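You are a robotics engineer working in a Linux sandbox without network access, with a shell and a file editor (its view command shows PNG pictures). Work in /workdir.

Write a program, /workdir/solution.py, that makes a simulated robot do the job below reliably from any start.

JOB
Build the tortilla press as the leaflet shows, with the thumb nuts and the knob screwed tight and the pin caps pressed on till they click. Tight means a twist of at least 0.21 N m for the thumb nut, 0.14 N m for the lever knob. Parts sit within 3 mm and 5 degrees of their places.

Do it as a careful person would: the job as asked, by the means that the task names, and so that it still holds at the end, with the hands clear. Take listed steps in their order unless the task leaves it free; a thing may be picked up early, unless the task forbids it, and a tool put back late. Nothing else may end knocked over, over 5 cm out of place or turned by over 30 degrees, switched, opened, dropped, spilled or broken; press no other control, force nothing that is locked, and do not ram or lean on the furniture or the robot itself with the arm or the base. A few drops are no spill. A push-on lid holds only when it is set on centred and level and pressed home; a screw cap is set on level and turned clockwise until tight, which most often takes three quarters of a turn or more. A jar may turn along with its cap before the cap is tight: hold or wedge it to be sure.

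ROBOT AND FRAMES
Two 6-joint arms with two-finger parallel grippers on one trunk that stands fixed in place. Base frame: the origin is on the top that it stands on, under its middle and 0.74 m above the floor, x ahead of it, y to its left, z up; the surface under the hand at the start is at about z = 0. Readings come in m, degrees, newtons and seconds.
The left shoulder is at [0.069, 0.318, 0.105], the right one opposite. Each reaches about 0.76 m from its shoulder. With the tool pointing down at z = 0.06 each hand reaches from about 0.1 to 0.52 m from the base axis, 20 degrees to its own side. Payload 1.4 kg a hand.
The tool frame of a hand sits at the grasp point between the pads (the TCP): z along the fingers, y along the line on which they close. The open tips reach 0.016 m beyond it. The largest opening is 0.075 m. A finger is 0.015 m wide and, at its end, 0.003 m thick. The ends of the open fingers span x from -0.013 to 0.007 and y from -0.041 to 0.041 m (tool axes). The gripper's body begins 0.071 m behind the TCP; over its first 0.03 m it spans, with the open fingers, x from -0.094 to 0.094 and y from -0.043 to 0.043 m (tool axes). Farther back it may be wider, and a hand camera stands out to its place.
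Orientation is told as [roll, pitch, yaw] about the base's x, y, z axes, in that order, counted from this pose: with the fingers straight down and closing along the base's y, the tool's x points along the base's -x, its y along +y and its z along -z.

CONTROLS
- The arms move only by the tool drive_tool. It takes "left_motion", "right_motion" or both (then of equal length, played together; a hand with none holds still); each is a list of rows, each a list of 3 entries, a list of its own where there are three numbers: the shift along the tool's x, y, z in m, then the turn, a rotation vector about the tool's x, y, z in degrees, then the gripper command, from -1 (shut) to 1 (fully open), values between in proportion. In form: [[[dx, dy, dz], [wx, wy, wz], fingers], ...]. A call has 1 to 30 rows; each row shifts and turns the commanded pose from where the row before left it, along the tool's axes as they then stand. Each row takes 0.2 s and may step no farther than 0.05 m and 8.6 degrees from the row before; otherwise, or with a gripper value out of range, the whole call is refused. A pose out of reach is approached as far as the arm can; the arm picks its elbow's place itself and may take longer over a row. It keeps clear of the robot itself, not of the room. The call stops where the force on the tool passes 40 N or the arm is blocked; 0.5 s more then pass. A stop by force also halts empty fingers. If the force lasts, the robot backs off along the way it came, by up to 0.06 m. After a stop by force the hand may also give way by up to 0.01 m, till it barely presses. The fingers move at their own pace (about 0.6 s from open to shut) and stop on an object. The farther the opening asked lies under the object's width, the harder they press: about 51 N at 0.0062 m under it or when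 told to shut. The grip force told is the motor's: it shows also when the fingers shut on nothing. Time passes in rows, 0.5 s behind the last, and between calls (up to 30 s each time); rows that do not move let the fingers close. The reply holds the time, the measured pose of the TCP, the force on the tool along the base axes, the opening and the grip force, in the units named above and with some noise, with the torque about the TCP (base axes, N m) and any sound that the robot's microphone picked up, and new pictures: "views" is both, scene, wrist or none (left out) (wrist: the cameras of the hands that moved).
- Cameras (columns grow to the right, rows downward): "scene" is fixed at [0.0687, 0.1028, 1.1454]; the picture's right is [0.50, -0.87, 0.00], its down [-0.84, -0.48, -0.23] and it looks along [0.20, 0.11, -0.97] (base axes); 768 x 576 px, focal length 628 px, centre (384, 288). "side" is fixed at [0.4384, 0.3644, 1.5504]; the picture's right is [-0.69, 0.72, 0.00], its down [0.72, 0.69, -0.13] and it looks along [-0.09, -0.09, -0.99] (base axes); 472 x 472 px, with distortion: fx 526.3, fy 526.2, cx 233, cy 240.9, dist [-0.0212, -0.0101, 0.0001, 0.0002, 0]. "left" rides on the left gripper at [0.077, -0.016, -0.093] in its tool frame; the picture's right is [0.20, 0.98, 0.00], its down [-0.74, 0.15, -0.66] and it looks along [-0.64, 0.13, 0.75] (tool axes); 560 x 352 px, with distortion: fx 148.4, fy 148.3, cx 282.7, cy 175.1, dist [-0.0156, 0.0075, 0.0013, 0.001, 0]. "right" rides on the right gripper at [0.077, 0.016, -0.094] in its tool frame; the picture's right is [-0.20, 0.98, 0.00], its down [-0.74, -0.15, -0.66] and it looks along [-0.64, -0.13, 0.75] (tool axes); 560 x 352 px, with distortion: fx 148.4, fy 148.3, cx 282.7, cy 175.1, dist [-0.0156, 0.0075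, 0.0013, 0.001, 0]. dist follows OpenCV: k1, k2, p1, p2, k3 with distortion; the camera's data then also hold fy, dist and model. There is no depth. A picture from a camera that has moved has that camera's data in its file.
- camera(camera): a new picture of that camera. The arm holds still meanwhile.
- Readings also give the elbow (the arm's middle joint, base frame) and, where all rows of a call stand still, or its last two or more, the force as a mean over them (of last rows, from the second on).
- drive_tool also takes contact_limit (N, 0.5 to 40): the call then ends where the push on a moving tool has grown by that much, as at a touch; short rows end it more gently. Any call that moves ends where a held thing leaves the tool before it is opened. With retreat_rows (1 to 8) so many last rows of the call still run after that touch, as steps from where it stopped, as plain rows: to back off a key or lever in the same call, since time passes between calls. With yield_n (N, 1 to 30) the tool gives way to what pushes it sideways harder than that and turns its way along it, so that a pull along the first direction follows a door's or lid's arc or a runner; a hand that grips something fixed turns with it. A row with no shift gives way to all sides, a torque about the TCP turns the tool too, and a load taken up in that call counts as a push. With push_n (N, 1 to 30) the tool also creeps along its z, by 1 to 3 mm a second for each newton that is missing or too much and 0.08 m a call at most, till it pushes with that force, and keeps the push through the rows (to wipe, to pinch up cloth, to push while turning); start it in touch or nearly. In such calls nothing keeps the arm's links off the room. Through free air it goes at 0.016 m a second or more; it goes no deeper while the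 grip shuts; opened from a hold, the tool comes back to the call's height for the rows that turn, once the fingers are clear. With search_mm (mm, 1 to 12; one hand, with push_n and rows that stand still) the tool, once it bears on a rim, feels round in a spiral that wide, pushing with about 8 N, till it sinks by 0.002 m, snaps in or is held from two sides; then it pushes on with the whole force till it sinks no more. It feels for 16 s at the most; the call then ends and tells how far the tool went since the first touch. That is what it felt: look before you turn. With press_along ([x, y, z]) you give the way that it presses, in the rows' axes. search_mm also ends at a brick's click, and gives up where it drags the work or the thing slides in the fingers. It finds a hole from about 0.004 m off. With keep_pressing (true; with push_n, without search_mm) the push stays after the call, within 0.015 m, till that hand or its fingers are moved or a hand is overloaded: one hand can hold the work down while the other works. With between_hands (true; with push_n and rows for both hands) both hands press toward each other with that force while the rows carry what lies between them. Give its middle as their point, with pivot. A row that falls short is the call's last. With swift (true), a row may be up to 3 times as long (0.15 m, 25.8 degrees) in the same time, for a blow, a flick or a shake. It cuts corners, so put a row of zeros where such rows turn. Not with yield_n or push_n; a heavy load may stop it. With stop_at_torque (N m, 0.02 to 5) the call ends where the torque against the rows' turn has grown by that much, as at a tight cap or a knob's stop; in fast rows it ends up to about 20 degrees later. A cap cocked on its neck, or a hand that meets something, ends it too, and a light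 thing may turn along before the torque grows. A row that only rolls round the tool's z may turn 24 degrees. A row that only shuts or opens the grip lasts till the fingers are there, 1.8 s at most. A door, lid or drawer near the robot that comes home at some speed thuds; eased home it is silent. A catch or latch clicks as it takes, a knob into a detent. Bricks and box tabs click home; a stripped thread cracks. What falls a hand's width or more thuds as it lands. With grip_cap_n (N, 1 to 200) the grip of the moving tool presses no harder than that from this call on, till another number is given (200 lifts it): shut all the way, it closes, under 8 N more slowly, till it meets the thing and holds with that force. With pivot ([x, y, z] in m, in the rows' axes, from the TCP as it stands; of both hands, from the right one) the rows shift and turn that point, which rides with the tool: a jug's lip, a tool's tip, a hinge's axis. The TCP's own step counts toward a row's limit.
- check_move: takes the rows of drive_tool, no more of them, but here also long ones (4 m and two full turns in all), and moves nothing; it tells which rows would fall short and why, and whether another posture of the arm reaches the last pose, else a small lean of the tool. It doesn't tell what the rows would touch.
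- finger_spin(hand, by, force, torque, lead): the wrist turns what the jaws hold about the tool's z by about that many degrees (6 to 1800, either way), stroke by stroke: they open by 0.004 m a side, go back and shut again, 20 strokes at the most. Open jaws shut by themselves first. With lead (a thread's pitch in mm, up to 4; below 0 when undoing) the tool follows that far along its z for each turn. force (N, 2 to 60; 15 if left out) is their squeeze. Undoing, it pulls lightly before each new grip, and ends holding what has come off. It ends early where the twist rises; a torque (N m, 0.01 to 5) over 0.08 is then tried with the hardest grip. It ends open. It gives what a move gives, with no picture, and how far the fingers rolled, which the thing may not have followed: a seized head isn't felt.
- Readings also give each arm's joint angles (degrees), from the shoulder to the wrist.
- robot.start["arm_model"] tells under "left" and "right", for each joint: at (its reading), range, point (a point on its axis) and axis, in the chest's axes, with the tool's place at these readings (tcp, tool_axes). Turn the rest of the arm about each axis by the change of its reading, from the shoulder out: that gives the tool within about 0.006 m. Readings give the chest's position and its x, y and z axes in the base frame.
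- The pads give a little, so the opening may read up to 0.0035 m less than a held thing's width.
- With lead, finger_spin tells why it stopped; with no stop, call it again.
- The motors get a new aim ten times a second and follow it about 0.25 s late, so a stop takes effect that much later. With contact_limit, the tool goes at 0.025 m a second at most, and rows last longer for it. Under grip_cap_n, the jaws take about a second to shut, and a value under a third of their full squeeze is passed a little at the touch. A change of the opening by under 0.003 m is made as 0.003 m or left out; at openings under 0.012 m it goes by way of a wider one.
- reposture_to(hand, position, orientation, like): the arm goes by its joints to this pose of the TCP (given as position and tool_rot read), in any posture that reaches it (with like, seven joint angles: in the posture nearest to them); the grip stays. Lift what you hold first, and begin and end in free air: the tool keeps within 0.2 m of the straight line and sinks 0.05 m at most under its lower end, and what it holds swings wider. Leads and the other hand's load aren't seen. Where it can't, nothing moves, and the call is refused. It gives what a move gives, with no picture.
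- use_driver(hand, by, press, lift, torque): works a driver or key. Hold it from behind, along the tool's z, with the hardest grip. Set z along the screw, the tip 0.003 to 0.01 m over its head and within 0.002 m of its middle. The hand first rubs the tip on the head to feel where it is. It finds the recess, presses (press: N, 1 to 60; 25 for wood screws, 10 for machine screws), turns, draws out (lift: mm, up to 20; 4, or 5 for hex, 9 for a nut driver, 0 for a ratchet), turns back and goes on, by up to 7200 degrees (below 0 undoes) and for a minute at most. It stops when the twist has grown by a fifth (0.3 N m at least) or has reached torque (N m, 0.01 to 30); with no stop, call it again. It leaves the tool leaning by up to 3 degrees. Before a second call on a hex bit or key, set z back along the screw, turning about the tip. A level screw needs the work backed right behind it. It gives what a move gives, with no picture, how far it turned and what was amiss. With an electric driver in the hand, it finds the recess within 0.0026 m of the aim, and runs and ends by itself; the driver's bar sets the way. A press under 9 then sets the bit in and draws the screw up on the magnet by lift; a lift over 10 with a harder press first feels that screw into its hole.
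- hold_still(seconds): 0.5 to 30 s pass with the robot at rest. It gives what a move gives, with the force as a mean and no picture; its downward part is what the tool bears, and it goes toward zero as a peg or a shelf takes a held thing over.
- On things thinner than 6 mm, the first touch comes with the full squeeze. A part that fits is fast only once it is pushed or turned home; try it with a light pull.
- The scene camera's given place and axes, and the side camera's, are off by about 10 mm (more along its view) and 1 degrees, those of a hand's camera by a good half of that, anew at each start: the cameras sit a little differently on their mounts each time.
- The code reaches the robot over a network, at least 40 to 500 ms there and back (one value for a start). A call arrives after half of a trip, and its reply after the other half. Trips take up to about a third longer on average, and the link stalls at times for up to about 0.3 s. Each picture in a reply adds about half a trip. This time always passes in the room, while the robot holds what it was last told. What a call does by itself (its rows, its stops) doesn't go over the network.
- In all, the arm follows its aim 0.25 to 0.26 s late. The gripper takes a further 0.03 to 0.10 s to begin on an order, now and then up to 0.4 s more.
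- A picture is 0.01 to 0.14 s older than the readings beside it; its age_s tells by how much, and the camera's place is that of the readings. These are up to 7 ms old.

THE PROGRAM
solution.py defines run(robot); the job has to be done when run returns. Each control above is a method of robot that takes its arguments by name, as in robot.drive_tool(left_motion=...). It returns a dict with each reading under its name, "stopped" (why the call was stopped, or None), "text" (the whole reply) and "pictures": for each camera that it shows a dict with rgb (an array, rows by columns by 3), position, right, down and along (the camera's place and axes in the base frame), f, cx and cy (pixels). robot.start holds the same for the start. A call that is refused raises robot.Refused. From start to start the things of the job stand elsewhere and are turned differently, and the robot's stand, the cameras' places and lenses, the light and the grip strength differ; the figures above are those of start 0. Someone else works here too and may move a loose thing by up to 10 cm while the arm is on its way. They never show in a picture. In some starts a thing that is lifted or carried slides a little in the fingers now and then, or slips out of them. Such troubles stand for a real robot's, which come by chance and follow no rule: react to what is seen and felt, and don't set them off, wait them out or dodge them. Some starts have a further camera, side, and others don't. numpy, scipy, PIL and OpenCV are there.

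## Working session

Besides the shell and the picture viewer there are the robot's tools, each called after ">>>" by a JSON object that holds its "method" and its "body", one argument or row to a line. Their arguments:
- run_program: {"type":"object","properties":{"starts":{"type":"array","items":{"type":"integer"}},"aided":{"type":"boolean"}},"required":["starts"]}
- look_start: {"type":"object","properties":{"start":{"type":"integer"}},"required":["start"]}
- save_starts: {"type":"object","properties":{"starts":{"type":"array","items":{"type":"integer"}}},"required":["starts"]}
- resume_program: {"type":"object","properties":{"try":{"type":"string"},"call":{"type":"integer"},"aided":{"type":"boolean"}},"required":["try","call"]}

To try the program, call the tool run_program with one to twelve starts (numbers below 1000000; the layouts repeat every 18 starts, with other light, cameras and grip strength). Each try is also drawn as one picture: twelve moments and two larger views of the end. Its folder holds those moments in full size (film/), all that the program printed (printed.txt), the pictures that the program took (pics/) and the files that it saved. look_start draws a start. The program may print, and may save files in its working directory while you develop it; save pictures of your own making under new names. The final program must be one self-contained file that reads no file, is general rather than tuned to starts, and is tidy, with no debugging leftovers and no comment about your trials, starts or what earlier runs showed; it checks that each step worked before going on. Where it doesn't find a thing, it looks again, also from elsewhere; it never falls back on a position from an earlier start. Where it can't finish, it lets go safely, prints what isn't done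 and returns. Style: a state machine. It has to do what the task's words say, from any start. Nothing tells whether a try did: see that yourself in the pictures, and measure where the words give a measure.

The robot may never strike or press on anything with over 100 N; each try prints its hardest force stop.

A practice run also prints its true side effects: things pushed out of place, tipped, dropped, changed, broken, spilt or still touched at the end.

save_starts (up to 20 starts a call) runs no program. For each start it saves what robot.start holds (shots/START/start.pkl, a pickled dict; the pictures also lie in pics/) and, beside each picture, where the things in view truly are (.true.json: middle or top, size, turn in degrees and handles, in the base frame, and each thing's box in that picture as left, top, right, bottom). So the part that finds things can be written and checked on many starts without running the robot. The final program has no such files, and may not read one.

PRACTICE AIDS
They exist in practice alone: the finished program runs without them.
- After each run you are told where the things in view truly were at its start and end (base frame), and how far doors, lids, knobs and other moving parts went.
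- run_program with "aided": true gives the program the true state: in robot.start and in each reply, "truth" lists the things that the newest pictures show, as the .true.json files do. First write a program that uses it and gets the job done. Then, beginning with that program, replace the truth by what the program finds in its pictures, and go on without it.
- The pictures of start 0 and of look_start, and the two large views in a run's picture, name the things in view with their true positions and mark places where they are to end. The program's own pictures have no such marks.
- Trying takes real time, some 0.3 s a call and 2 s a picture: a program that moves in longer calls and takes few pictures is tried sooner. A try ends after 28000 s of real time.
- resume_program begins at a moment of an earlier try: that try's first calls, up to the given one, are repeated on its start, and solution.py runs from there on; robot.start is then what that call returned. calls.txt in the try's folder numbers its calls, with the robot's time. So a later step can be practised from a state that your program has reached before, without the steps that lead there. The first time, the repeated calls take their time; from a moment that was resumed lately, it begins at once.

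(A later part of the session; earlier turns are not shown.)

```bash
cd /workdir; awk 'length>120 {print FILENAME": "FNR": "length}' src/s*.py; awk 'length>110' src/s*.py | wc -l; cat src/s01*; python -m pyflakes solution.py 2>&1 | head
```

```text
src/s07_grips.py: 35: 122
src/s07_grips.py: 52: 121
src/s07_grips.py: 81: 124
src/s09_search.py: 432: 133
src/s09_search.py: 435: 139
src/s09_search.py: 439: 122
src/s10_plan.py: 112: 122
src/s10_plan.py: 146: 126
src/s10_plan.py: 162: 121
75
"""Builds the tortilla press with two arms.

The parts are found in the pictures by fitting edge models of them. One Kalman filter holds the
places of the parts together with the errors of the arms and cameras. A planner picks hands, grips
and paths, and a state machine goes through the leaflet's steps, checking each one.

Lengths are in m and angles in degrees, but the part drawings are in mm and twists hold radians.
"""
import copy
import itertools
from collections import namedtuple
from contextlib import contextmanager, suppress
from dataclasses import dataclass, replace
from functools import cache, cached_property

import cv2
import numpy as np
from scipy.sparse.csgraph import dijkstra
from scipy.spatial import cKDTree
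from scipy.spatial.distance import cdist
from scipy.spatial.transform import Rotation

MM = 0.001
DEG = np.pi / 180
X, Y, Z = np.eye(3)


class Trouble(Exception):
    """A step did not go as planned."""


# ---------------------------------------------------------------------------------------------
# Poses
# ---------------------------------------------------------------------------------------------

def norm(v):
    return np.linalg.norm(v, axis=-1)


def unit(v):
    return v / np.maximum(norm(v), 1e-12)[..., None]


def grid(*axes):
    return np.stack(np.meshgrid(*axes, indexing="ij"), -1).reshape(-1, len(axes))


def pose(R=None, p=(0, 0, 0)):
    T = np.eye(4)
    if R is not None:
        T[:3, :3] = R
    T[:3, 3] = p
    return T


def shift(x=0.0, y=0.0, z=0.0):
    return pose(None, (x, y, z))


def raised(T, height, way=Z):
    """A pose shifted along a way in its parent; each argument may be a stack."""
    shifts = np.asarray(height)[..., None] * way
    change = np.zeros(shifts.shape[:-1] + (4, 4))
    change[..., :3, 3] = shifts
    return T + change


def turn(axis, degrees):
    """Poses turned about axis number 0, 1 or 2; takes one angle or an array of them."""
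    a = np.radians(degrees)
    i, j = (axis + 1) % 3, (axis + 2) % 3
    T = np.zeros(np.shape(a) + (4, 4))
    T[..., axis, axis] = T[..., 3, 3] = 1
    T[..., i, i] = T[..., j, j] = np.cos(a)
    T[..., j, i] = np.sin(a)
    T[..., i, j] = -T[..., j, i]
    return T


def inv(T):
    U = np.zeros_like(T)
    U[..., :3, :3] = np.swapaxes(T[..., :3, :3], -1, -2)
    U[..., :3, 3] = -(U[..., :3, :3] @ T[..., :3, 3:])[..., 0]
    U[..., 3, 3] = 1
    return U


def apply(T, points):
    """Moves a point or a list of points by a pose, or by each of a stack of poses."""
    points = np.asarray(points, float)
    origin = T[..., :3, 3] if points.ndim == 1 else T[..., None, :3, 3]
    return points @ np.swapaxes(T[..., :3, :3], -1, -2) + origin


def twist(d):
    """The pose of a shift and a rotation vector; takes one or a stack."""
    d = np.asarray(d, float)
    if d.ndim == 1:
        return pose(cv2.Rodrigues(d[3:])[0], d[:3])
    T = np.tile(np.eye(4), (len(d), 1, 1))
    T[:, :3, :3] = Rotation.from_rotvec(d[:, 3:]).as_matrix()
    T[:, :3, 3] = d[:, :3]
    return T


def untwist(T):
    return np.r_[T[:3, 3], Rotation.from_matrix(T[:3, :3]).as_rotvec()]


def adjoint(T):
    R, (x, y, z) = T[:3, :3], T[:3, 3]
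    A = np.zeros((6, 6))
    A[:3, :3] = A[3:, 3:] = R
    A[:3, 3:] = np.array([[0, -z, y], [z, 0, -x], [-y, x, 0]]) @ R
    return A


def between(A, B, shares):
    """Poses on the straight way from A to B."""
    return A @ twist(np.outer(shares, untwist(inv(A) @ B)))


def apart(A, B):
    """The distance and the angle between two poses."""
    d = untwist(inv(A) @ B)
    return norm(d[:3]), norm(d[3:]) / DEG


def heading(T):
    return np.degrees(np.arctan2(T[1, 0], T[0, 0]))


def spread(mm, degrees):
    """The covariance of a twist from its deviations, each one number or three."""
    return np.diag(np.r_[np.ones(3) * mm * MM, np.ones(3) * degrees * DEG] ** 2)
python3.13: No module named pyflakes
```

```bash
cd /workdir; cat src/s11* src/s08*
```

```text
# ---------------------------------------------------------------------------------------------
# Picking, placing, pressing and screwing
# ---------------------------------------------------------------------------------------------

FULL_GRIP, LIGHT_GRIP = 200, {"nut": 25, "knob": 19}
SEATED, TIGHT = 0.17, {"nut": 0.3, "knob": 0.2}
WIGGLE = (0.4, -0.4, 0.4, -0.4, 0.4, -0.4, 0.35, -0.25, 0.12, 0)
LEAD, HARDEST_PUSH = 0.012, 6


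class Hands(Planner):
    def drive(self, plans, **options):
        stopped = super().drive(plans, **options)
        for arm in self.arms:
            if arm.held and arm.width < (min(HANDLING[arm.held.kind].widths) - 8) * MM:
                thing = self.unload(arm, None)
                self.forget(thing)
                raise Trouble(f"the {thing.kind} slipped out of the fingers")
        return stopped

    def feel(self, arm, thing):
        """Checks that the shut fingers have the thing between them."""
        misses = arm.width / MM - np.array(HANDLING[thing.kind].widths)
        if not np.any((misses > -5) & (misses < 3)):
            raise Trouble(f"the fingers closed to {arm.width:.4f} m on the {thing.kind}")

    def unload(self, arm, parent):
        thing, arm.held, arm.joints.load = arm.held, None, []
        thing.hand_to(parent)
        return thing

    def close_in(self, arm, thing, grip, way, distance):
        """From that far off along way, looks once more and brings the open fingers round a thing."""
        self.settle(arm, raised(thing.pose @ grip, 0.8 * distance, way), 2 * MM, tries=2)
        self.look(arm, thing)
        if self.slide(arm, raised(thing.pose @ grip, 0.003, way)):
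            raise Trouble(f"the hand met something on its way to the {thing.kind}")
        self.settle(arm, thing.pose @ grip, 1 * MM, tries=3)

    def squeeze(self, arm, thing):
        if self.drive({arm: [(arm.aim, SHUT)] * 2}, grip_cap_n=FULL_GRIP):
            raise Trouble("the fingers were stopped")
        if arm.width < (min(HANDLING[thing.kind].widths) - 12) * MM and thing is not self.other(arm).held:
            self.forget(thing)
        self.feel(arm, thing)

    def grasp(self, arm, thing, grip, way):
        """Takes a thing into the hand, from the hover over it."""
        self.close_in(arm, thing, grip, way, HOVER)
        self.squeeze(arm, thing)
        slip = untwist(inv(arm.hand.pose) @ thing.pose @ grip) * (1, 0, 1, 0, 1, 0)
        thing.put(arm.hand, twist(slip) @ inv(squared(grip)), spread(0.01, 0.01))
        thing.blur(thing.looseness((0.8, 0.3, 0.6), (0.7, 1.5, 0.7), arm.hand.pose @ shift(z=0.008)))
        centre = apply(thing.local, CENTRES_OF_MASS.get(thing.kind, thing.shape.middle))
        arm.held, arm.joints.load = thing, [(6, centre, MASSES[thing.kind] * GRAVITY)]
        thing.lie, thing.floor, thing.lie_proofs = 0, None, None

    def take_hold(self, arm, thing, grip):
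        """Grips a pin's head or a cap where it sits."""
        way = -(thing.pose @ grip)[:3, 2]
        thing.blur(spread((0.3, 3, 0.3), (0.5, 5, 0.5)))
        self.travel(arm, self.reach(arm, raised(thing.pose @ grip, HOVER, way)), HANDLING[thing.kind].width + WIDE)
        self.look(arm, thing, thing.parent)
        self.close_in(arm, thing, grip, way, HOVER)
        self.squeeze(arm, thing)

    def let_go(self, arm, parent=None):
        """Eases off and opens the fingers a little."""
        if arm.held:
            self.unload(arm, parent)
        plan = self.rows_through(arm, [arm.q], 0.01)
        aim = plan[-1][0]
        self.drive({arm: plan + [(aim, arm.opening)] + [(aim, min(arm.width + NARROW + 1 * MM, FULL_OPENING))] * 2})

    def draw_off(self, arm, way):
        """Moves straight out along way or, where that is cramped, along the way with the most room and headroom."""
        aside = [unit(ring(disc(1, corners=8), slope)) for slope in (1, 0.15)]
        ways = np.vstack([way, Z, -arm.hand.pose[:3, 2], *aside])
        poses = raised(arm.hand.pose, np.linspace(0, HOVER, 8)[1:], ways[:, None])
        qs = arm.solve(np.concatenate([poses, raised(poses[:, -1:], 0.03)], 1))
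        reached = np.cumprod(arm.slack(qs) > 0, 1) > 0
        scores = np.full(reached.shape, -1 * MM)
        scores[reached] = np.minimum(self.space(arm).clearance(qs[reached]), 2 * MM)
        best = (scores[:, :-1].sum(1) + 0.05 * scores[:, -1] + 6 * MM * (np.arange(len(ways)) == 0)).argmax()
        if reached[best, 0] and self.slide(arm, poses[best][reached[best, :-1]][-1]):
            raise Trouble(f"the {arm.name} hand did not come free")

    def holding_at(self, arm, T):
        return T @ inv(arm.held.local)

    def align(self, arm, viewers, anchor, seat, *guides):
        """Looks and corrects until the held part stands at seat in anchor's frame."""
        for _ in range(4):
            for viewer in viewers:
                self.look(viewer, arm.held, anchor, *guides)
            T = self.holding_at(arm, anchor.pose @ seat)
            if self.miss(arm, T) < 0.7 * MM:
                return
            self.settle(arm, T, 0.7 * MM, tries=3)

    def wiggle_to(self, arm, T, push=None):
        """Goes over to a pose near by under a fading wiggle; may push with a force as well."""
        q = self.reach(arm, T)
        shares = np.minimum(np.arange(1, len(WIGGLE) + 1) / 6, 1)
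        aims = arm.aim + np.outer(shares, arm.command(q, push) - arm.aim) + np.outer(WIGGLE, quiet_dither(q))
        return self.drive({arm: [(aim, arm.opening) for aim in aims]})

    def short_of(self, arm, T, way):
        """How far the held part's keys have yet to go along way until the hand is at T."""
        keys = apply(arm.held.local, HANDLING[arm.held.kind].keys)
        return ((apply(T, keys) - apply(arm.hand.pose, keys)) @ way).max()

    def work_in(self, arm, T, way, rim):
        """Works the held part along way until the hand is at T; tells how far short it stays.

        Stuck on the rim, which lies that far before T, it taps round about; past it, it pushes harder.
        What the other hand gives way, if it holds the counterpart, is not counted as gained.
        """
        other, key = self.other(arm), apply(arm.held.local, HANDLING[arm.held.kind].keys[0])
        taps, stood = list(T @ arm.held.local @ TAPS[arm.held.kind] @ inv(arm.held.local)), other.hand.pose

        def still_to_go():
            return self.short_of(arm, T, way) + (other.hand.pose - stood)[:3, 3] @ way

        force, short = 0.0, still_to_go()
        while short > 1 * MM:
            aimed = max(short - LEAD, 0 if arm.held.kind in SWIVELLING else -0.002)
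            if self.wiggle_to(arm, raised(T, aimed, -way), force * way):
                break
            before, short = short, still_to_go()
            on_rim = short > rim - max(0.0025, rim / 7)
            if before - short > 0.003 and short - aimed < 0.0055:
                force = max(force - 1, 0)
            elif short < 0.0025 or (on_rim and not taps) or (force == HARDEST_PUSH and before - short < 1 * MM):
                break
            elif on_rim:
                lag = apply(T, key) - apply(arm.hand.pose, key)
                T, force = raised(taps.pop(0), 0.6, np.clip(lag - way * (lag @ way), -0.003, 0.003)), 0.0
                self.wiggle_to(arm, raised(T, max(rim, short) + 0.003, -way))
                short = still_to_go()
            else:
                force = min(force + 1.5, HARDEST_PUSH)
        return short

    def press_together(self, pushes):
        """Pushes each hand along its way, harder and harder, until a snap is heard."""
        postures, snaps = {arm: arm.q for arm in pushes}, self.snaps

        def lean_in(force, rows):
            aims = {arm: arm.command(postures[arm], way * force) for arm, way in pushes.items()}
            rows = max(rows, *(int(np.abs(aims[arm] - arm.aim).sum() / 6) + 1 for arm in pushes))
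            shares = np.r_[np.arange(1, rows + 1) / rows, 1, 1]
            return self.drive({arm: [(arm.aim + (aims[arm] - arm.aim) * share, arm.opening) for share in shares]
                               for arm in pushes})

        for force in (5, 10, 13, 15, 17, 19, 21):
            if lean_in(force, 4) or self.snaps > snaps:
                break
        lean_in(0, 8)

    def swing(self, arm, axis, grip, start, end, stride):
        """The aims that turn the hand about the z of axis from one angle to another."""
        angles = np.linspace(start, end, 1 + max(1, int(np.ceil(abs(end - start) / stride))))[1:]
        return [arm.command(q) for q in self.reach(arm, axis @ turn(2, angles) @ grip)]

    def stroke(self, arm, thing, axis, grip, sweep, slowly):
        """Grips and turns clockwise; tells whether the torque rose, and the pose that it turned axis to.

        A quick stroke grips so lightly that the fingers slip before the thread can strip.
        """
        if slowly:
            sweep, stride, options = min(sweep, 56), 2, dict(stop_at_torque=TIGHT[thing.kind], grip_cap_n=FULL_GRIP)
        else:
            stride, options = 15, dict(stop_at_torque=SEATED, grip_cap_n=LIGHT_GRIP[thing.kind], swift=True)
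        aims = [arm.aim] + self.swing(arm, axis, grip, 0, -sweep, stride)
        stopped = self.drive({arm: [(aim, SHUT) for aim in aims]}, **options)
        self.feel(arm, thing)
        return "torque" in (stopped or ""), inv(axis) @ arm.hand.pose @ inv(grip)

    def swing_back(self, arm, thing, axis, grip, angle, lead):
        """Opens and turns back, aiming ahead by lead for the joints' friction; gives the lead for next time."""
        aims = [arm.aim] * 2 + [aim + lead for aim in self.swing(arm, axis, grip, -angle, 0, 18)]
        if self.drive({arm: [(aim, HANDLING[thing.kind].width + WIDE) for aim in aims]}, swift=True):
            raise Trouble(f"the hand met something round the {thing.kind}")
        return np.clip(lead + 0.7 * (self.reach(arm, axis @ grip) - arm.q), -STICTION, STICTION)


# ---------------------------------------------------------------------------------------------
# Moving and looking
# ---------------------------------------------------------------------------------------------

SHUT = 0.0
STICTION = np.array([0.7, 1.3, 0.9, 1.5, 1.5, 1.5])
FADING = np.linspace(1, 0, 14) * np.resize((1, -1), 14)
GOOD_FIT = 0.2


def quiet_dither(q):
    """A joint wiggle that frees every joint from its friction and moves the TCP least."""
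    wiggles = grid(*[(1, -1)] * 6) * STICTION
    motion = wiggles @ body_jacobian(q).T * (1, 1, 1, 0.03, 0.03, 0.03)
    return wiggles[norm(motion).argmin()]


def rows_for(arm, plan):
    """The robot's rows for a list of (aim, opening), from the arm's present aim."""
    poses = arm.as_read(np.array([arm.aim] + [aim for aim, _ in plan]))
    steps = [untwist(inv(a) @ b) for a, b in zip(poses, poses[1:])]
    return [[step[:3].tolist(), (step[3:] / DEG).tolist(), float(np.clip(2 * opening / FULL_OPENING - 1, -1, 1))]
            for step, (_, opening) in zip(steps, plan)]


class Rig:
    """The robot and what it believes about the room."""

    def __init__(self, robot):
        self.robot, self.reply = robot, robot.start
        self.belief = Belief()
        self.arms = [Arm(self.belief, name, robot.start) for name in SIDES]
        self.things, self.snaps = [], 0
        balls = [arm.balls(arm.q, arm.width) for arm in self.arms]
        self.walls = np.max([(centres @ WALL_WAYS.T + radii[:, None]).max(0) for centres, radii in balls], 0)

    def other(self, arm):
        return self.arms[arm is self.arms[0]]

    def space(self, arm, opening=None, without=(), carrying=True):
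        other = self.other(arm)
        solids = [(t.shape, t.pose) for t in self.things if t is not arm.held and t not in without]
        load = (arm.held.shape, arm.held.local) if arm.held and carrying else None
        opening = arm.width if opening is None else opening
        return Space(arm, opening, solids, self.walls, other.balls(other.q, other.width), load)

    def call(self, control, **arguments):
        try:
            self.reply = getattr(self.robot, control)(**arguments)
        except self.robot.Refused as refusal:
            raise Trouble(f"{control} was refused: {refusal}")
        self.snaps += "snap" in self.reply["text"]
        for arm in self.arms:
            arm.take_reading(self.reply)
        return self.reply

    def permits(self, arm, qs):
        """Asks the robot whether it would take a hand through these joint angles."""
        rows = rows_for(arm, [(q, arm.opening) for q in qs])
        return "fall short" not in self.robot.check_move(**{arm.name + "_motion": rows})["text"]

    def drive(self, plans, **options):
        """Plays (aim, opening) lists, one for each arm given. Tells why it stopped, if it did."""
        count = max(map(len, plans.values()))
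        for first in range(0, count, 30):
            motions = {}
            for arm, plan in plans.items():
                part = (plan + plan[-1:] * (count - len(plan)))[first:first + 30]
                motions[arm.name + "_motion"] = rows_for(arm, part)
                arm.aim, arm.opening = part[-1]
            reply = self.call("drive_tool", **motions, **options)
            stopped = reply["stopped"] or ("as far as the arm can" in reply["text"] and "it fell short")
            if stopped:
                for arm in plans:
                    arm.aim, arm.aim_known = arm.q, False
                return stopped
        return None

    def rows_through(self, arm, qs, stride, start=None):
        """A plan through joint angles in steps of at most stride (m), from the present aim."""
        plan, last = [], arm.aim if start is None else start
        for q in qs:
            fine = np.linspace(last, arm.command(q), 9)
            tools = chain(fine)[-1]
            steps = np.array([apart(a, b) for a, b in zip(tools, tools[1:])]).max(0) * 8
            count = int(np.ceil(max(steps[0] / stride, steps[1] / min(8.2, stride * 400), 1e-6)))
            plan += [(aim, arm.opening) for aim in np.linspace(last, fine[-1], count + 1)[1:]]
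            last = fine[-1]
        return plan

    def reach(self, arm, T):
        q = arm.solve(T)
        if not np.all(arm.slack(q) > -1):
            raise Trouble(f"the {arm.name} hand cannot reach there")
        return q

    def line(self, arm, T):
        """Joint angles along the straight way from where the hand is to T."""
        count = 1 + int(apart(arm.hand.pose, T)[0] / 0.015)
        return self.reach(arm, between(arm.hand.pose, T, np.arange(1, count + 1) / count))

    def slide(self, arm, T, stride=0.01, **options):
        return self.drive({arm: self.rows_through(arm, self.line(arm, T), stride)}, **options)

    def set_fingers(self, arm, opening):
        if self.drive({arm: [(arm.aim, opening)] * 2}):
            raise Trouble("the fingers were stopped")

    def resume_aim(self, arm):
        """Tells the arm a pose outright, so that the relative rows start from a known one."""
        arm.bias = np.zeros(6)
        q = arm.command(arm.q)
        T = arm.as_read(q)
        angles = Rotation.from_matrix((T @ DOWN)[:3, :3]).as_euler("xyz", degrees=True)
        with suppress(Trouble):
            self.call("reposture_to", hand=arm.name, position=T[:3, 3].tolist(), orientation=angles.tolist(),
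                      like=list(self.reply[arm.name + "_joint angles"]))
            arm.aim, arm.aim_known = q, True

    def travel(self, arm, q, opening=None):
        """Goes to joint angles through free air; the fingers close at once, or open once there is room."""
        if not arm.aim_known or np.abs(arm.bias).max() > 1:
            self.resume_aim(arm)
        space = self.space(arm, None if opening is None else min(opening, arm.width))
        path = space.route(arm.q, q)
        if path is None:
            arm.mishaps.append(arm.frames(q)[-1])
            raise Trouble(f"no free way for the {arm.name} arm")
        plan = [(arm.aim, arm.opening)]
        for a, b in zip(path, path[1:]):
            pieces = np.linspace(a, b, 2 + int(norm((b - a) * JOINT_PACE) / 22))
            gaps = space.clearance(np.linspace(a, b, 3 * len(pieces) - 2))
            for i, piece in enumerate(pieces[1:]):
                stride = np.clip(0.012 + gaps[3 * i:3 * i + 4].min(), 0.015, 0.035 if arm.held else 0.048)
                plan += self.rows_through(arm, [piece], stride, plan[-1][0])
        if opening is not None:
            aims = np.array([aim for aim, _ in plan])
            cramped = (opening > arm.width + 1 * MM) & (self.space(arm, opening).clearance(aims) < 0.006)
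            first = np.flatnonzero(cramped).max(initial=-3) + 3
            plan[first:] = [(aim, opening) for aim in aims[min(first, len(aims) - 1):]]
        stopped = self.drive({arm: plan})
        if stopped or np.abs(arm.q - q).max() > 10:
            arm.aim_known = False
            raise Trouble(f"the {arm.name} arm did not get through: {stopped}")

    def miss(self, arm, T):
        """How far the hand is from T; with a part in it, how far across its way that part's keys are."""
        if arm.held is None:
            return max(apart(arm.hand.pose, T)[0], apart(arm.hand.pose, T)[1] * 0.5 * MM)
        how, error = HANDLING[arm.held.kind], inv(T @ arm.held.local) @ arm.held.pose
        misses = (apply(error, how.keys) - how.keys) * how.weights
        return max(norm(misses).max(), apart(arm.hand.pose, T)[1] * 0.5 * MM)

    def settle(self, arm, T, tolerance, tries=5):
        """Brings the hand to rest at T nearby, wiggling the joints out of their friction."""
        q = self.reach(arm, T)
        for _ in range(tries):
            if self.miss(arm, T) < tolerance:
                return True
            wiggle = quiet_dither(q)
            plan = self.rows_through(arm, self.line(arm, T), 0.01)[:-1]
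            if self.drive({arm: plan + [(arm.command(q) + wiggle * share, arm.opening) for share in FADING]}):
                raise Trouble(f"the {arm.name} hand met something")
            arm.bias = np.clip(arm.bias + 0.8 * (q - arm.q), -4, 4)
        return self.miss(arm, T) < tolerance

    def screen(self, viewer, but=()):
        """A test for which points, given in a camera's frame, are hidden from it or nearly so."""
        into = inv(viewer.pose)
        solids = [(t.shape, into @ t.pose) for t in self.things if t not in but] + [(SEEN_STAND, into)]
        centres, radii = [], []
        for arm in self.arms:
            own = arm.camera is viewer
            balls = arm.balls(arm.q, arm.width)
            centres.append(apply(into, balls[0][:LINK_BALL_COUNT if own else None]))
            radii.append(balls[1][:LINK_BALL_COUNT if own else None])
            if own and arm.hand not in but:
                hand = into @ arm.hand.pose
                solids += [(FINGERS[s], hand @ shift(y=s * arm.width / 2)) for s in (-1, 1)] + [(PALM, hand)]
        centres, radii = np.vstack(centres), np.concatenate(radii)
        solids = [(shape, inv(T), apply(T, shape.middle), shape.radius + 0.002) for shape, T in solids]

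        def hidden(points):
            far = norm(points)
            along = np.clip(points @ centres.T / far[:, None], 0, far[:, None])
            mask = ((centres ** 2).sum(1) - 2 * along * (points @ centres.T) / far[:, None] + along ** 2
                    < radii ** 2).any(1)
            for shape, U, middle, radius in solids:
                ahead = points @ middle / far
                near = ~mask & (middle @ middle - ahead ** 2 < radius ** 2) & (ahead - radius < far)
                if near.any():
                    mask[near] = shape.hides(U[:3, 3], apply(U, points[near]), 1 * MM)
            return mask
        return hidden

    def leeway(self, thing):
        """How a thing may have moved unnoticed: in the fingers, or where it stands loose."""
        for arm in self.arms:
            if arm.held is thing:
                swing = 4 if thing.shape.radius > 0.03 else 0.3
                return thing.looseness((2.5, 0.2, 2.5), (0.4, swing, 0.4), arm.hand.pose @ shift(z=0.008))
        if thing.parent is None:
            return thing.looseness((2, 2, 0.1), (0.05, 0.05, 12 if thing.kind == "cap" else 1.5))
        return None

    def may_have_swung(self, thing):
        return thing.kind in SWIVELLING and self.belief.relation(thing.parent, thing)[2][5, 5] > (0.3 * DEG) ** 2

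    def assembly(self, thing):
        """A thing with all that is fitted to it and has not swung, and their shape as one."""
        members = [thing]
        for member in members:
            members += [t for t in self.things if t.parent is member and not self.may_have_swung(t)]
        if len(members) == 1:
            return members, thing.shape
        shape = Shape()
        for member in members:
            shape.join(member.shape, inv(thing.pose) @ member.pose)
        return members, shape.done()

    def observe(self, picture, viewer, thing, leeway=None, plausible=lambda T: True):
        """Fits a thing, with all that is fitted to it, where it is expected; believes a good fit."""
        members, shape = self.assembly(thing)
        T, _, prior = self.belief.relation(viewer, thing)
        hidden = self.screen(viewer, members)
        fit, looser = fit_shape(picture, shape, T, prior, hidden), np.zeros((6, 6))
        for freedom, margin in () if leeway is None else ((leeway, 0.01), (12 * leeway, 0.05)):
            moved = fit_shape(picture, shape, T, prior + freedom, hidden)
            if moved and moved.score > GOOD_FIT and moved.size > 25 and plausible(T @ twist(moved.offset)):
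                gain = (moved.score - (fit.score if fit else 0) - margin) * moved.size
                before, after = (painted_share(picture, thing.guise, U, hidden) for U in (T, T @ twist(moved.offset)))
                if gain > 3 and after > before - 0.2 and evidence(moved, prior + freedom) > evidence(moved, prior) + 2:
                    fit, looser = moved, freedom
        if fit is None or fit.score < GOOD_FIT or fit.size < 15 or not plausible(T @ twist(fit.offset)):
            return None
        thing.blur(looser)
        self.belief.absorb(viewer, thing, fit)
        return fit

    def picture(self, camera):
        return Picture(self.robot.camera(camera=camera)["pictures"][camera])

    def wrist_picture(self, arm):
        """A picture from a hand that has come to rest; the first ones also tell how its camera sits."""
        for _ in range(4):
            before = arm.hand.pose
            self.drive({arm: [(arm.aim, arm.opening)]}, views="wrist")
            if apart(before, arm.hand.pose)[0] < 2 * MM:
                break
        picture = Picture(self.reply["pictures"][arm.name])
        if arm.finger_fits < 5 and arm.held is None:
            T, _, prior = self.belief.relation(arm.camera, arm.hand)
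            fit = fit_shape(picture, draw_finger_lines(arm.side, arm.width), T, prior,
                            self.screen(arm.camera, [arm.hand]))
            if fit and fit.score > 0.35:
                self.belief.absorb(arm.camera, arm.hand, fit)
                arm.finger_fits += 1
        return picture
```

```bash
cd /workdir; cat src/s07* src/s10*
```

```text
# ---------------------------------------------------------------------------------------------
# How each kind of part is gripped, lies and goes into its place
# ---------------------------------------------------------------------------------------------

Grip = namedtuple("Grip", "pose cost")
CLEARANCE = 0.006


class Handling(namedtuple("Handling", "widths grips turns seat_turns way travel marks")):
    """A part goes in against its way, from travel off, which is CLEARANCE before it could touch.

    turns leave its shape as it is, seat_turns its fit. widths are those that its grips close on,
    marks the points that have to meet (both in mm).
    """

    @property
    def width(self):
        return max(self.widths) * MM

    @property
    def keys(self):
        return np.array(self.marks) * MM

    @property
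    def weights(self):
        return 1 - 0.7 * np.abs(self.way)


def at(x=0, y=0, z=0):
    return shift(x * MM, y * MM, z * MM)


def pinch(point, leans, depth, yaw=0, tilt=0, cost=0.0):
    """Grips that close along y turned by yaw and tilt, with point (mm) that far beyond the TCP."""
    return [Grip(at(*point) @ turn(2, yaw) @ turn(0, tilt) @ turn(1, lean) @ DOWN @ at(z=-depth), cost + (lean / 45) ** 2)
            for lean in leans]


def squared(grip):
    """A slightly tilted grip as it is once the fingers have turned the part flat against them."""
    closing, point = grip[:3, 1], apply(grip, PINCH)
    R = Rotation.from_rotvec(np.cross(closing, unit(closing * (1, 1, 0))) * (abs(closing[2]) < 0.5)).as_matrix()
    return pose(R, point - R @ point) @ grip


def both_ways(point, leans, depth, yaw=0, **options):
    return pinch(point, leans, depth, yaw, **options) + pinch(point, leans, depth, yaw + 180, **options)


def low_pinch(point, depth, **options):
    """Grips on a flat part: those that lean far stand higher, to keep the fingers off the table."""
    return pinch(point, FINE_LEANS, depth, **options) + pinch(np.add(point, (0, 0, 2)), (-54, -45, 45), depth, **options)


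LEANS = (-60, -52, -45, -37, -30, -15, 0, 15, 30, 45)
FINE_LEANS = range(-36, 37, 9)
ONCE, TWICE, ALL_ROUND = turn(2, [0]), turn(2, [0, 180]), turn(2, np.arange(0, 360, 15))
EIGHT_FLATS, ANY_ROLL = turn(1, np.arange(0, 360, 45)), turn(1, np.arange(0, 360, 15))
HANDLING = {
    "fork": Handling((37.4, 27.6), pinch((0, 0, 75), LEANS, 2) + pinch((0, 0, 56), (-90, -75, -60), 2)
                     + both_ways((0, 16.8, 78), LEANS, 2, yaw=90, cost=3),
                     TWICE, TWICE, Z, 0.021, [(0, FORK_STUD_Y, 0), (0, -FORK_STUD_Y, 0)]),
    "hinge": Handling((37.4, 27.6), pinch((0, 0, 33), LEANS, 2) + both_ways((0, 16.8, 36), LEANS, 2, yaw=90, cost=3),
                      TWICE, TWICE, Z, 0.021, [(0, HINGE_STUD_Y, 0), (0, -HINGE_STUD_Y, 0)]),
    "plate": Handling([28], [grip for x, cost in ((7.5, 0), (-4, 1), (-15, 2.5))
                              for grip in both_ways((x, 0, 34), range(-60, 43, 6), 3, cost=cost)],
                      ONCE, ONCE, Z, 0.037, [(PLATE_HOLE_X, 0, 20), (PEGS_X, 0, 0)]),
    "lever": Handling((28, 22), [grip for x in (0, -30, 30, -60, 60, -85)
                              for grip in both_ways((x, 0, 12), LEANS, 8, cost=(x / 50) ** 2)]
                      + [grip for x in (60, 85, 108) for end, yaw in ((-x, 0), (x, 180))
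                         for grip in pinch((end, 0, 14), range(-48, -27, 4), 8, yaw, cost=1 + (x / 50) ** 2)],
                      ONCE, ONCE, Z, 0.03, [(LEVER_HOLE_X, 0, 0), (LEVER_STUD_X, 0, 0)]),
    "pad": Handling((28, 17), [grip for x in (0, -26, 26) for grip in low_pinch((x, 0, 11), 10, cost=abs(x) / 20)]
                    + [grip for x in (0, -26, 26) for tilt in (-14, 14)
                       for grip in pinch((x, 0, 14), FINE_LEANS, 10, tilt=tilt, cost=5 + abs(x) / 20)],
                    TWICE, TWICE, Z, 0.018, [(25, 0, 0), (-25, 0, 0)]),
    "nut": Handling([27], low_pinch((0, 0, 11), 10.5), ALL_ROUND, ALL_ROUND, Z, 0.017, [(0, 0, 0)]),
    "knob": Handling([35], pinch((0, 0, 23), LEANS, 6), ALL_ROUND, ALL_ROUND, Z, 0.017, [(0, 0, 0)]),
    "pin": Handling([21.4], both_ways((0, 10.5, 0), FINE_LEANS, 10.5, yaw=90),
                    EIGHT_FLATS, ANY_ROLL, Y, 0.059, [(0, -SHANK, 0)]),
    "cap": Handling((21.9, 18), both_ways((0, -2, 0), FINE_LEANS, 10.5, yaw=90) + both_ways((0, 0, 0), (0, 22), 10, cost=2),
                    EIGHT_FLATS, ANY_ROLL, -Y, 0.0215, [(0, CAP_HALF, 0)]),
}

SCREWED, SWIVELLING, WATCHED = ("nut", "knob"), ("plate", "lever"), ("plate", "lever", "pin")
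HOLDS = {"pin": both_ways((0, 10.5, 0), range(-90, 91, 15), 10.5, yaw=90),
         "cap": both_ways((0, -2, 0), range(-90, 91, 15), 10.5, yaw=90)}


def all_round(points, depth, steep=0.7, **options):
    """Grips from every side about one closing line; those cost more that are not steep enough to set a part upright."""
    poses = [grip.pose @ roll for point in points for grip in pinch(point, range(0, 360, 9), depth, **options)
             for roll in TWICE]
    return [Grip(T, 4.0 * (-T[2, 2] < steep)) for T in poses]


TUMBLED_GRIPS = {"fork": all_round([(0, 0, 45), (0, 0, 75)], 6), "hinge": all_round([(0, 0, 25), (0, 0, 35)], 6),
                 "lever": all_round([(-30, 0, 11), (30, 0, 11)], 8, tilt=90),
                 "pad": all_round([(-26, 0, 8.5), (26, 0, 8.5)], 8, tilt=90),
                 "nut": all_round([(0, 0, 8), (0, 0, 5.5)], 10.5, steep=0.9), "knob": all_round([(0, 0, 22)], 9),
                 "pin": all_round([(0, 7, 0)], 10.5, yaw=90), "cap": all_round([(0, -3, 0), (0, 3, 0)], 10.5, yaw=90)}

MASSES = {"plate": 0.53, "fork": 0.32, "hinge": 0.27, "lever": 0.12, "nut": 0.055, "pin": 0.05,
          "pad": 0.04, "knob": 0.03, "cap": 0.01}
# How far a part may sit from its place, as deviations in mm and degrees.
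PLAY = {"fork": ((0.5, 0.5, 0.1), (0.1, 0.1, 0.4)), "hinge": ((0.5, 0.5, 0.1), (0.1, 0.1, 0.4)),
        "plate": ((1, 1.5, 0.1), (0.1, 0.1, 1)), "lever": ((1, 1.5, 0.3), (0.3, 0.3, 1)),
        "pad": ((0.6, 0.6, 0.1), (0.1, 0.1, 1)), "nut": (0.3, 0.2), "knob": (0.3, 0.2),
        "pin": ((0.5, 1.5, 0.5), (1, 30, 1)), "cap": ((0.5, 1.5, 0.5), (1, 30, 1))}
CENTRES_OF_MASS = {"plate": (0.0075, 0, 0.015), "fork": (0, 0, 0.026), "hinge": (0, 0, 0.01)}


def spiral(step, axis=2, yaw=0.0):
    """Poses spread evenly (step in mm) across an axis, ever farther out and turned a little to and fro."""
    angles = np.arange(11) * 137.5
    arms = np.outer(step * MM * np.sqrt(np.arange(11)), X)
    return raised(turn(2, yaw * np.sin(angles * 2 * DEG)), 1, (turn(axis, angles)[:, :3, :3] @ arms[..., None])[..., 0])


# Where to try next, from its supposed place, when a part has come down on a rim.
SIDEWAYS = np.array([at(y=1.2 * step) for step in (0, 1, -1, 2, -2, 3, -3, 4, -4)])
TAPS = {"plate": SIDEWAYS, "lever": SIDEWAYS, "fork": spiral(1.1, yaw=0.9), "hinge": spiral(1.1, yaw=0.8),
        "pad": spiral(1.1, yaw=1.5), "nut": spiral(0.9), "knob": spiral(0.9),
        "pin": spiral(1.6, 1), "cap": spiral(1.6, 1)}


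# The leaflet's steps: each part with its place on a part that is already there.
Step = namedtuple("Step", "name kind anchor seat")
LEAFLET = [
    Step("lever bracket", "fork", "base", at(FORK_X, 0, BOARD_TOP)),
    Step("hinge bracket", "hinge", "base", at(HINGE_X, 0, BOARD_TOP)),
    *(Step(f"thumb nut {n}", "nut", "base", at(x, y, BOARD_TOP + FOOT)) for n, (x, y) in enumerate(STUDS, 1)),
    Step("plate", "plate", "base", at(0, 0, BOARD_TOP)),
    Step("hinge pin", "pin", "hinge bracket", at(0, EAR_OUTSIDE, HINGE_HOLE_Z)),
    Step("hinge cap", "cap", "hinge bracket", at(0, -EAR_OUTSIDE - CAP_HALF, HINGE_HOLE_Z)),
    Step("wear pad", "pad", "plate", at(PEGS_X, 0, RIB_TOP)),
    Step("lever", "lever", "base", at(FORK_X - LEVER_HOLE_X, 0, BOARD_TOP + RIB_TOP + PAD_TOP)),
    Step("lever pin", "pin", "lever bracket", at(0, EAR_OUTSIDE, FORK_HOLE_Z)),
    Step("lever cap", "cap", "lever bracket", at(0, -EAR_OUTSIDE - CAP_HALF, FORK_HOLE_Z)),
    Step("knob", "knob", "lever", at(LEVER_STUD_X, 0, LEVER_TOP)),
]


def grip_poses(kind):
    return np.array([grip.pose for grip in HANDLING[kind].grips])


def grip_costs(kind):
    return np.array([grip.cost for grip in HANDLING[kind].grips])


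# ---------------------------------------------------------------------------------------------
# Choosing hands, grips and places
# ---------------------------------------------------------------------------------------------

HOVER = 0.035
WIDE, NARROW = 0.014, 0.007
STROKE_STEP = 12
SNAP_FORCE = 18.0
FURTHER_RELAY = 12.0

# grip: the hand in the thing's frame. way: along which it leaves. place: where the thing goes.
Move = namedtuple("Move", "cost arm thing grip way place is_relay")
Strokes = namedtuple("Strokes", "cost arm axis grip sweep")
Options = namedtuple("Options", "poses ways costs")


def cheapest(poses, ways, costs):
    """Keeps the cheapest option in each row."""
    rows, best = np.arange(len(costs)), costs.argmin(1)
    return Options(poses[rows, best], np.broadcast_to(ways, costs.shape + (3,))[rows, best], costs[rows, best])


def yielding(arm, qs, way):
    """A cost for how far the aims must lie beyond the hand to press along way."""
    aims = qs + joint_torques(qs, [(6, PINCH, way * SNAP_FORCE)]) * (1 / NM_PER_DEGREE + arm.joints.sag)
    lead = norm((chain(aims)[-1] - chain(qs)[-1])[:, :3, 3])
    return 2 * (lead / 0.1) ** 2 + 5 * ramp(arm.slack(aims), 2, -4)


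class Planner(Finder):
    def room(self, arm, opening, without, alone=False):
        """An empty hand's space with the other arm parked, or left out."""
        space, other = self.space(arm, opening, without, carrying=False), self.other(arm)
        space.other = None if alone else other.balls(self.parking(other), FULL_OPENING)
        return space

    def rate_picks(self, arm, thing, T, ask=False, tumbled=False):
        """For each grip, the best way to take a thing lying at T: from above, or about along the fingers."""
        how = HANDLING[thing.kind]
        space = self.room(arm, how.width + WIDE, [] if tumbled else [thing])
        grips, extras = map(np.array, zip(*(TUMBLED_GRIPS[thing.kind] if tumbled else how.grips)))
        poses = T @ how.turns @ grips[:, None]
        backs = unit(np.maximum(-poses[..., :3, 2], (-1, -1, 0.65)))
        poses, ways = np.concatenate([poses, poses], 1), np.concatenate([np.broadcast_to(Z, backs.shape), backs], 1)
        costs = space.rate(poses, ways, HOVER) + 2 * (1 - ways[..., 2])
        if ask:
            costs[self.barred(space, poses, ways, costs + extras[:, None])] = np.inf
        return cheapest(poses, ways, costs)

    def barred(self, space, poses, ways, costs):
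        """Which picks to drop: those near an arm's foot, but for a few that the robot says it allows."""
        arm, near, allowed = space.arm, np.isfinite(costs), 0
        qs = arm.solve(raised(poses[near][:, None], (HOVER, HOVER / 2, 0), ways[near][:, None]))
        near[near.copy()] = np.minimum(space.zone_gap(qs[:, 0]), space.zone_gap(qs[:, -1])) < 0.022
        worth = near & (costs < costs[~near].min(initial=np.inf))
        for i in np.argsort(np.where(worth, costs, np.inf), None)[:min(worth.sum(), 30)]:
            i = np.unravel_index(i, costs.shape)
            for each in self.arms:
                self.park(each)
            if abs(arm.opening - space.opening) > 1 * MM:
                self.set_fingers(arm, space.opening)
            outward = unit(min(((poses[i] - mount)[:3, 3] * (1, 1, 0) for mount in MOUNTS.values()), key=norm))
            hover, grip = arm.solve(raised(raised(poses[i], (HOVER, 0), ways[i]), -0.003, outward))
            outside = space.nudged(hover, outward * 0.08)
            stations = [arm.q, OVERLOOK + SWIVEL * outside[0] / 2, outside]
            if self.permits(arm, [*np.linspace(*stations[:2], 8)[1:], *np.linspace(*stations[1:], 8)[1:], hover, grip]):
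                near[i], allowed = False, allowed + 1
                if allowed == 4:
                    break
        return near

    def rate_puts(self, arm, thing, T, pin=None):
        """For each grip, the best way to bring a thing to T.

        A close fit needs a bent elbow, and a cap the other hand on its pin.
        """
        how = HANDLING[thing.kind]
        poses, way = T @ how.seat_turns @ grip_poses(thing.kind)[:, None], T[:3, :3] @ how.way
        costs = self.room(arm, how.width + NARROW, [thing], pin).rate(poses, way, how.travel)
        good = np.isfinite(costs)
        if thing.kind in SWIVELLING:
            elbows = np.minimum(*(arm.solve(raised(poses[good], height))[:, 2] for height in (0, how.travel)))
            costs[good] += 8 * ramp(elbows, -35, -62) ** 2
        if pin:
            costs[good] += self.rate_pairs(arm, poses[good], pin)[1].min(0, initial=np.inf)
        return cheapest(poses, way, costs)

    def rate_holds(self, arm, thing):
        """The ways to take hold of a pin's head or a cap where it sits."""
        space = self.room(arm, HANDLING[thing.kind].width + WIDE, [thing], alone=True)
        poses = thing.pose @ ANY_ROLL @ np.array([grip.pose for grip in HOLDS[thing.kind]])[:, None]
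        costs = space.rate(poses, -poses[..., :3, 2], HOVER)
        return poses[np.isfinite(costs)], costs[np.isfinite(costs)]

    def rate_pairs(self, arm, poses, pin):
        """The other hand's holds on a pin, and the cost of each with each of this hand's poses at the cap."""
        other, way = self.other(arm), pin.pose[:3, 1]
        if not len(poses) or arm.side * way[1] > 0:
            return [], np.zeros((0, len(poses)))
        holds, costs = self.rate_holds(other, pin)
        if not len(holds):
            return [], np.zeros((0, len(poses)))
        qs, other_qs = arm.solve(poses), other.solve(holds)
        balls, (others, radii) = arm.balls(qs, 0.03), other.balls(other_qs, 0.03)
        gaps = np.array([ball_clearance(*balls, centres, radii) for centres in others])
        costs = (costs + yielding(other, other_qs, -way))[:, None] + yielding(arm, qs, way)
        return holds, np.where(gaps > 0.004, costs + 3 * ramp(gaps, 0.025, 0) ** 2, np.inf)

    def plan_move(self, things, T, pin=None):
        """The best move of one of things to T, or else to a place from which it can go on to T."""
        puts = {arm: self.rate_puts(arm, things[0], T, pin) for arm in self.arms}
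        picks = {(thing, arm): self.rate_picks(arm, thing, thing.pose, ask=True) for thing in things for arm in self.arms}
        move = min((self.join(arm, thing, picks[thing, arm], puts[arm]) for thing, arm in picks),
                   key=lambda move: move.cost)
        if move.cost > 4 + min(options.costs.min() for options in puts.values()):
            for thing in things:
                relay = self.plan_relay(thing, {arm: picks[thing, arm] for arm in self.arms}, puts)
                move = relay if relay and relay.cost + 2 < move.cost else move
        if move.cost > 100:
            raise Trouble(f"no grip takes the {things[0].kind} to its place")
        return move

    def join(self, arm, thing, picks, puts):
        costs = picks.costs + puts.costs + grip_costs(thing.kind)
        i = costs.argmin()
        grip = inv(thing.pose) @ picks.poses[i]
        return Move(costs[i], arm, thing, grip, picks.ways[i], puts.poses[i] @ inv(grip), False)

    def plan_regrip(self, thing):
        """The best grip on a part where it sits."""
        picks = {arm: self.rate_picks(arm, thing, thing.pose) for arm in self.arms}
        move = min((self.join(arm, thing, picks[arm], picks[arm]) for arm in self.arms), key=lambda move: move.cost)
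        if move.cost > 100:
            raise Trouble(f"no hand can take the {thing.kind} again")
        return move

    def vacant_spots(self, thing):
        """Poses at which a thing could lie on the table, and how far from everything else."""
        cells = grid(np.arange(80) * 0.01, np.arange(-100, 100) * 0.01, [0.005])
        gaps = np.minimum((self.walls - cells @ WALL_WAYS.T).min(1), cells[:, 0])
        for shape, T in [(t.shape, t.pose) for t in self.things if t is not thing] + [(STAND, np.eye(4))]:
            for height in (0, 0.03):
                gaps = np.minimum(gaps, shape_distance(shape, apply(inv(T), cells + Z * height)))
        random = np.random.default_rng(len(self.belief.frames) + int(self.reply["t"]))
        spots = stands(random.uniform((0.05, -0.7, 0), (0.62, 0.7, 360), (12000, 3))) @ GUISES[thing.kind][0].lying
        body = grid(*(np.linspace(a, b, 2 + int((b - a) / 0.02)) for a, b in zip(thing.shape.low[:2], thing.shape.high)), [0])
        i, j = np.moveaxis(np.rint(apply(spots, body)[..., :2] / 0.01).astype(int), -1, 0)
        room = gaps.reshape(80, 200)[np.clip(i, 0, 79), np.clip(j + 100, 0, 199)].min(1)
        return spots[room > 0.015], room[room > 0.015]

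    def plan_relay(self, thing, picks, puts):
        """A move to a free place on the table, where some hand can take the thing anew."""
        spots, room = self.vacant_spots(thing)
        puts = {arm: options._replace(costs=np.minimum(options.costs, options.costs.min() + FURTHER_RELAY))
                for arm, options in puts.items()}
        turns = HANDLING[thing.kind].turns
        poses = turns[turns[:, 2, 2] > 0.99][::1 + len(turns) // 12] @ grip_poses(thing.kind)[:, None]
        spots, room = (values[:300000 // poses[..., 0, 0].size] for values in (spots, room))
        first, second = [], []
        for arm in self.arms:
            into, tools = inv(arm.foot.pose), spots[:, None, None] @ poses
            slack = np.minimum(*(arm.slack(unchain(into @ shift(z=z) @ tools) - arm.joints.offsets) for z in (0, HOVER)))
            costs = 2 * ramp(slack.max(2), 12, 0) ** 2 + 1e3 * (slack.max(2) < 3) + grip_costs(thing.kind)
            first.append((costs + picks[arm].costs).min(1))
            second.append((costs + puts[arm].costs).min(1))
        extras = 2 * ramp(room, 0.045, 0.01) ** 2 + 2 * norm(spots[:, :3, 3] - thing.centre)
        hopes = np.min(first, 0) + np.min(second, 0) + extras
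        best = None
        for i in np.argsort(hopes)[:25]:
            if hopes[i] > (best.cost - 0.7 if best else 100):
                break
            there = {arm: self.rate_picks(arm, thing, spots[i]) for arm in self.arms}
            move = min((self.join(arm, thing, picks[arm], there[arm]) for arm in self.arms), key=lambda m: m.cost)
            cost = move.cost + extras[i] + min(self.join(arm, thing, there[arm], puts[arm]).cost for arm in self.arms)
            if cost < (best.cost if best else 100):
                best = move._replace(cost=cost, is_relay=True)
        return best

    def plan_set_down(self, arm):
        """The move that puts what a hand holds upright on a free place near by, if there is one."""
        thing, how = arm.held, HANDLING[arm.held.kind]
        spots, room = self.vacant_spots(thing)
        costs = 2 * ramp(room, 0.045, 0.01) ** 2 + 5 * norm(spots[:, :3, 3] - thing.centre)
        poses = spots[:, None] @ how.turns[::1 + len(how.turns) // 12] @ inv(thing.local)
        costs = np.where((arm.slack(arm.solve(poses)) > 8) & (poses[..., 2, 2] < -0.4), costs[:, None], np.inf)
        likeliest = costs.argsort(None)[:300]
        poses, costs = poses.reshape(-1, 4, 4)[likeliest], costs.ravel()[likeliest]
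        costs += self.room(arm, how.width + WIDE, [thing]).rate(poses, Z, HOVER)
        if np.isfinite(costs).any():
            return Move(costs.min(), arm, thing, inv(thing.local), Z, poses[costs.argmin()] @ thing.local, True)
        return None

    def plan_righting(self, thing):
        """The best grip on a part that has tumbled."""
        moves = []
        for arm in self.arms:
            poses, ways, costs = self.rate_picks(arm, thing, thing.pose, ask=True, tumbled=True)
            costs = costs + 2 * (1 + poses[:, 2, 2]) + [grip.cost for grip in TUMBLED_GRIPS[thing.kind]]
            i = costs.argmin()
            moves.append(Move(costs[i], arm, thing, inv(thing.pose) @ poses[i], ways[i], thing.pose, True))
        move = min(moves, key=lambda move: move.cost)
        if move.cost > 100:
            raise Trouble(f"no hand can take the tumbled {thing.kind}")
        return move

    def plan_hand_over(self, arm):
        """A posture in which a hand offers its part, and the grip by which the other hand can take it there."""
        thing, other, how = arm.held, self.other(arm), HANDLING[arm.held.kind]
        random, poses = np.random.default_rng(int(self.reply["t"])), np.tile(shift(), (6000, 1, 1))
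        poses[:, :3, :3] = Rotation.from_quat(random.normal(size=(len(poses), 4))).as_matrix()
        poses[:, :3, 3] = random.uniform((0.22, -0.12, 0.12), (0.45, 0.12, 0.26), (len(poses), 3))
        qs = arm.solve(poses)
        qs = qs[arm.slack(qs) > 10][:300]
        qs = qs[self.space(arm).clearance(qs) > 0.03]
        grips = how.turns @ grip_poses(thing.kind)[:, None]
        in_reach = other.slack(other.solve((arm.frames(qs)[-1] @ thing.local)[:, None, None] @ grips)) > 8
        plans = []
        for q in qs[np.argsort(-in_reach.sum((1, 2)))[:40]]:
            with arm.supposing(q):
                poses, space = thing.pose @ grips, self.space(other, how.width + WIDE, [thing])
                costs = space.rate(poses, -poses[..., :3, 2], HOVER) + 3 * grip_costs(thing.kind)[:, None]
                plans.append((costs.min(), q, grips.reshape(-1, 4, 4)[costs.argmin()]))
        cost, q, grip = min(plans, key=lambda plan: plan[0], default=(np.inf, None, None))
        if cost > 100:
            raise Trouble(f"the hands cannot pass the {thing.kind} over")
        return q, grip

    def plan_strokes(self, thing, T):
        """The hand and grip that can turn a part at its seat T farthest in one stroke."""
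        plans = []
        for arm in self.arms:
            axes, grips = T @ turn(2, -np.arange(0, 360, STROKE_STEP)), grip_poses(thing.kind)
            space = self.room(arm, HANDLING[thing.kind].width + WIDE, [thing])
            poses = axes @ grips[:, None]
            costs = space.rate(poses, Z, 0.02)
            costs[np.isfinite(costs)] += 3 * (space.zone_gap(arm.solve(poses[np.isfinite(costs)])) < 0.02)
            for limit, extra in ((2.6, 0), (6, 10)):
                runs = np.stack([np.roll(costs < limit, -k, 1) for k in range(len(axes))], -1).cumprod(-1).sum(-1)
                for grip, run, cost in zip(grips, runs, grip_costs(thing.kind)):
                    sweep = min(run.max() - 1, 15) * STROKE_STEP
                    if sweep > 0:
                        start = (run.argmax() + (run.max() - 1 - sweep // STROKE_STEP) // 2) % len(axes)
                        plans.append(Strokes(200 / sweep + cost + extra, arm, axes[start], grip, sweep))
        if not plans:
            raise Trouble(f"no hand can turn the {thing.kind}")
        return min(plans, key=lambda plan: plan.cost)
```

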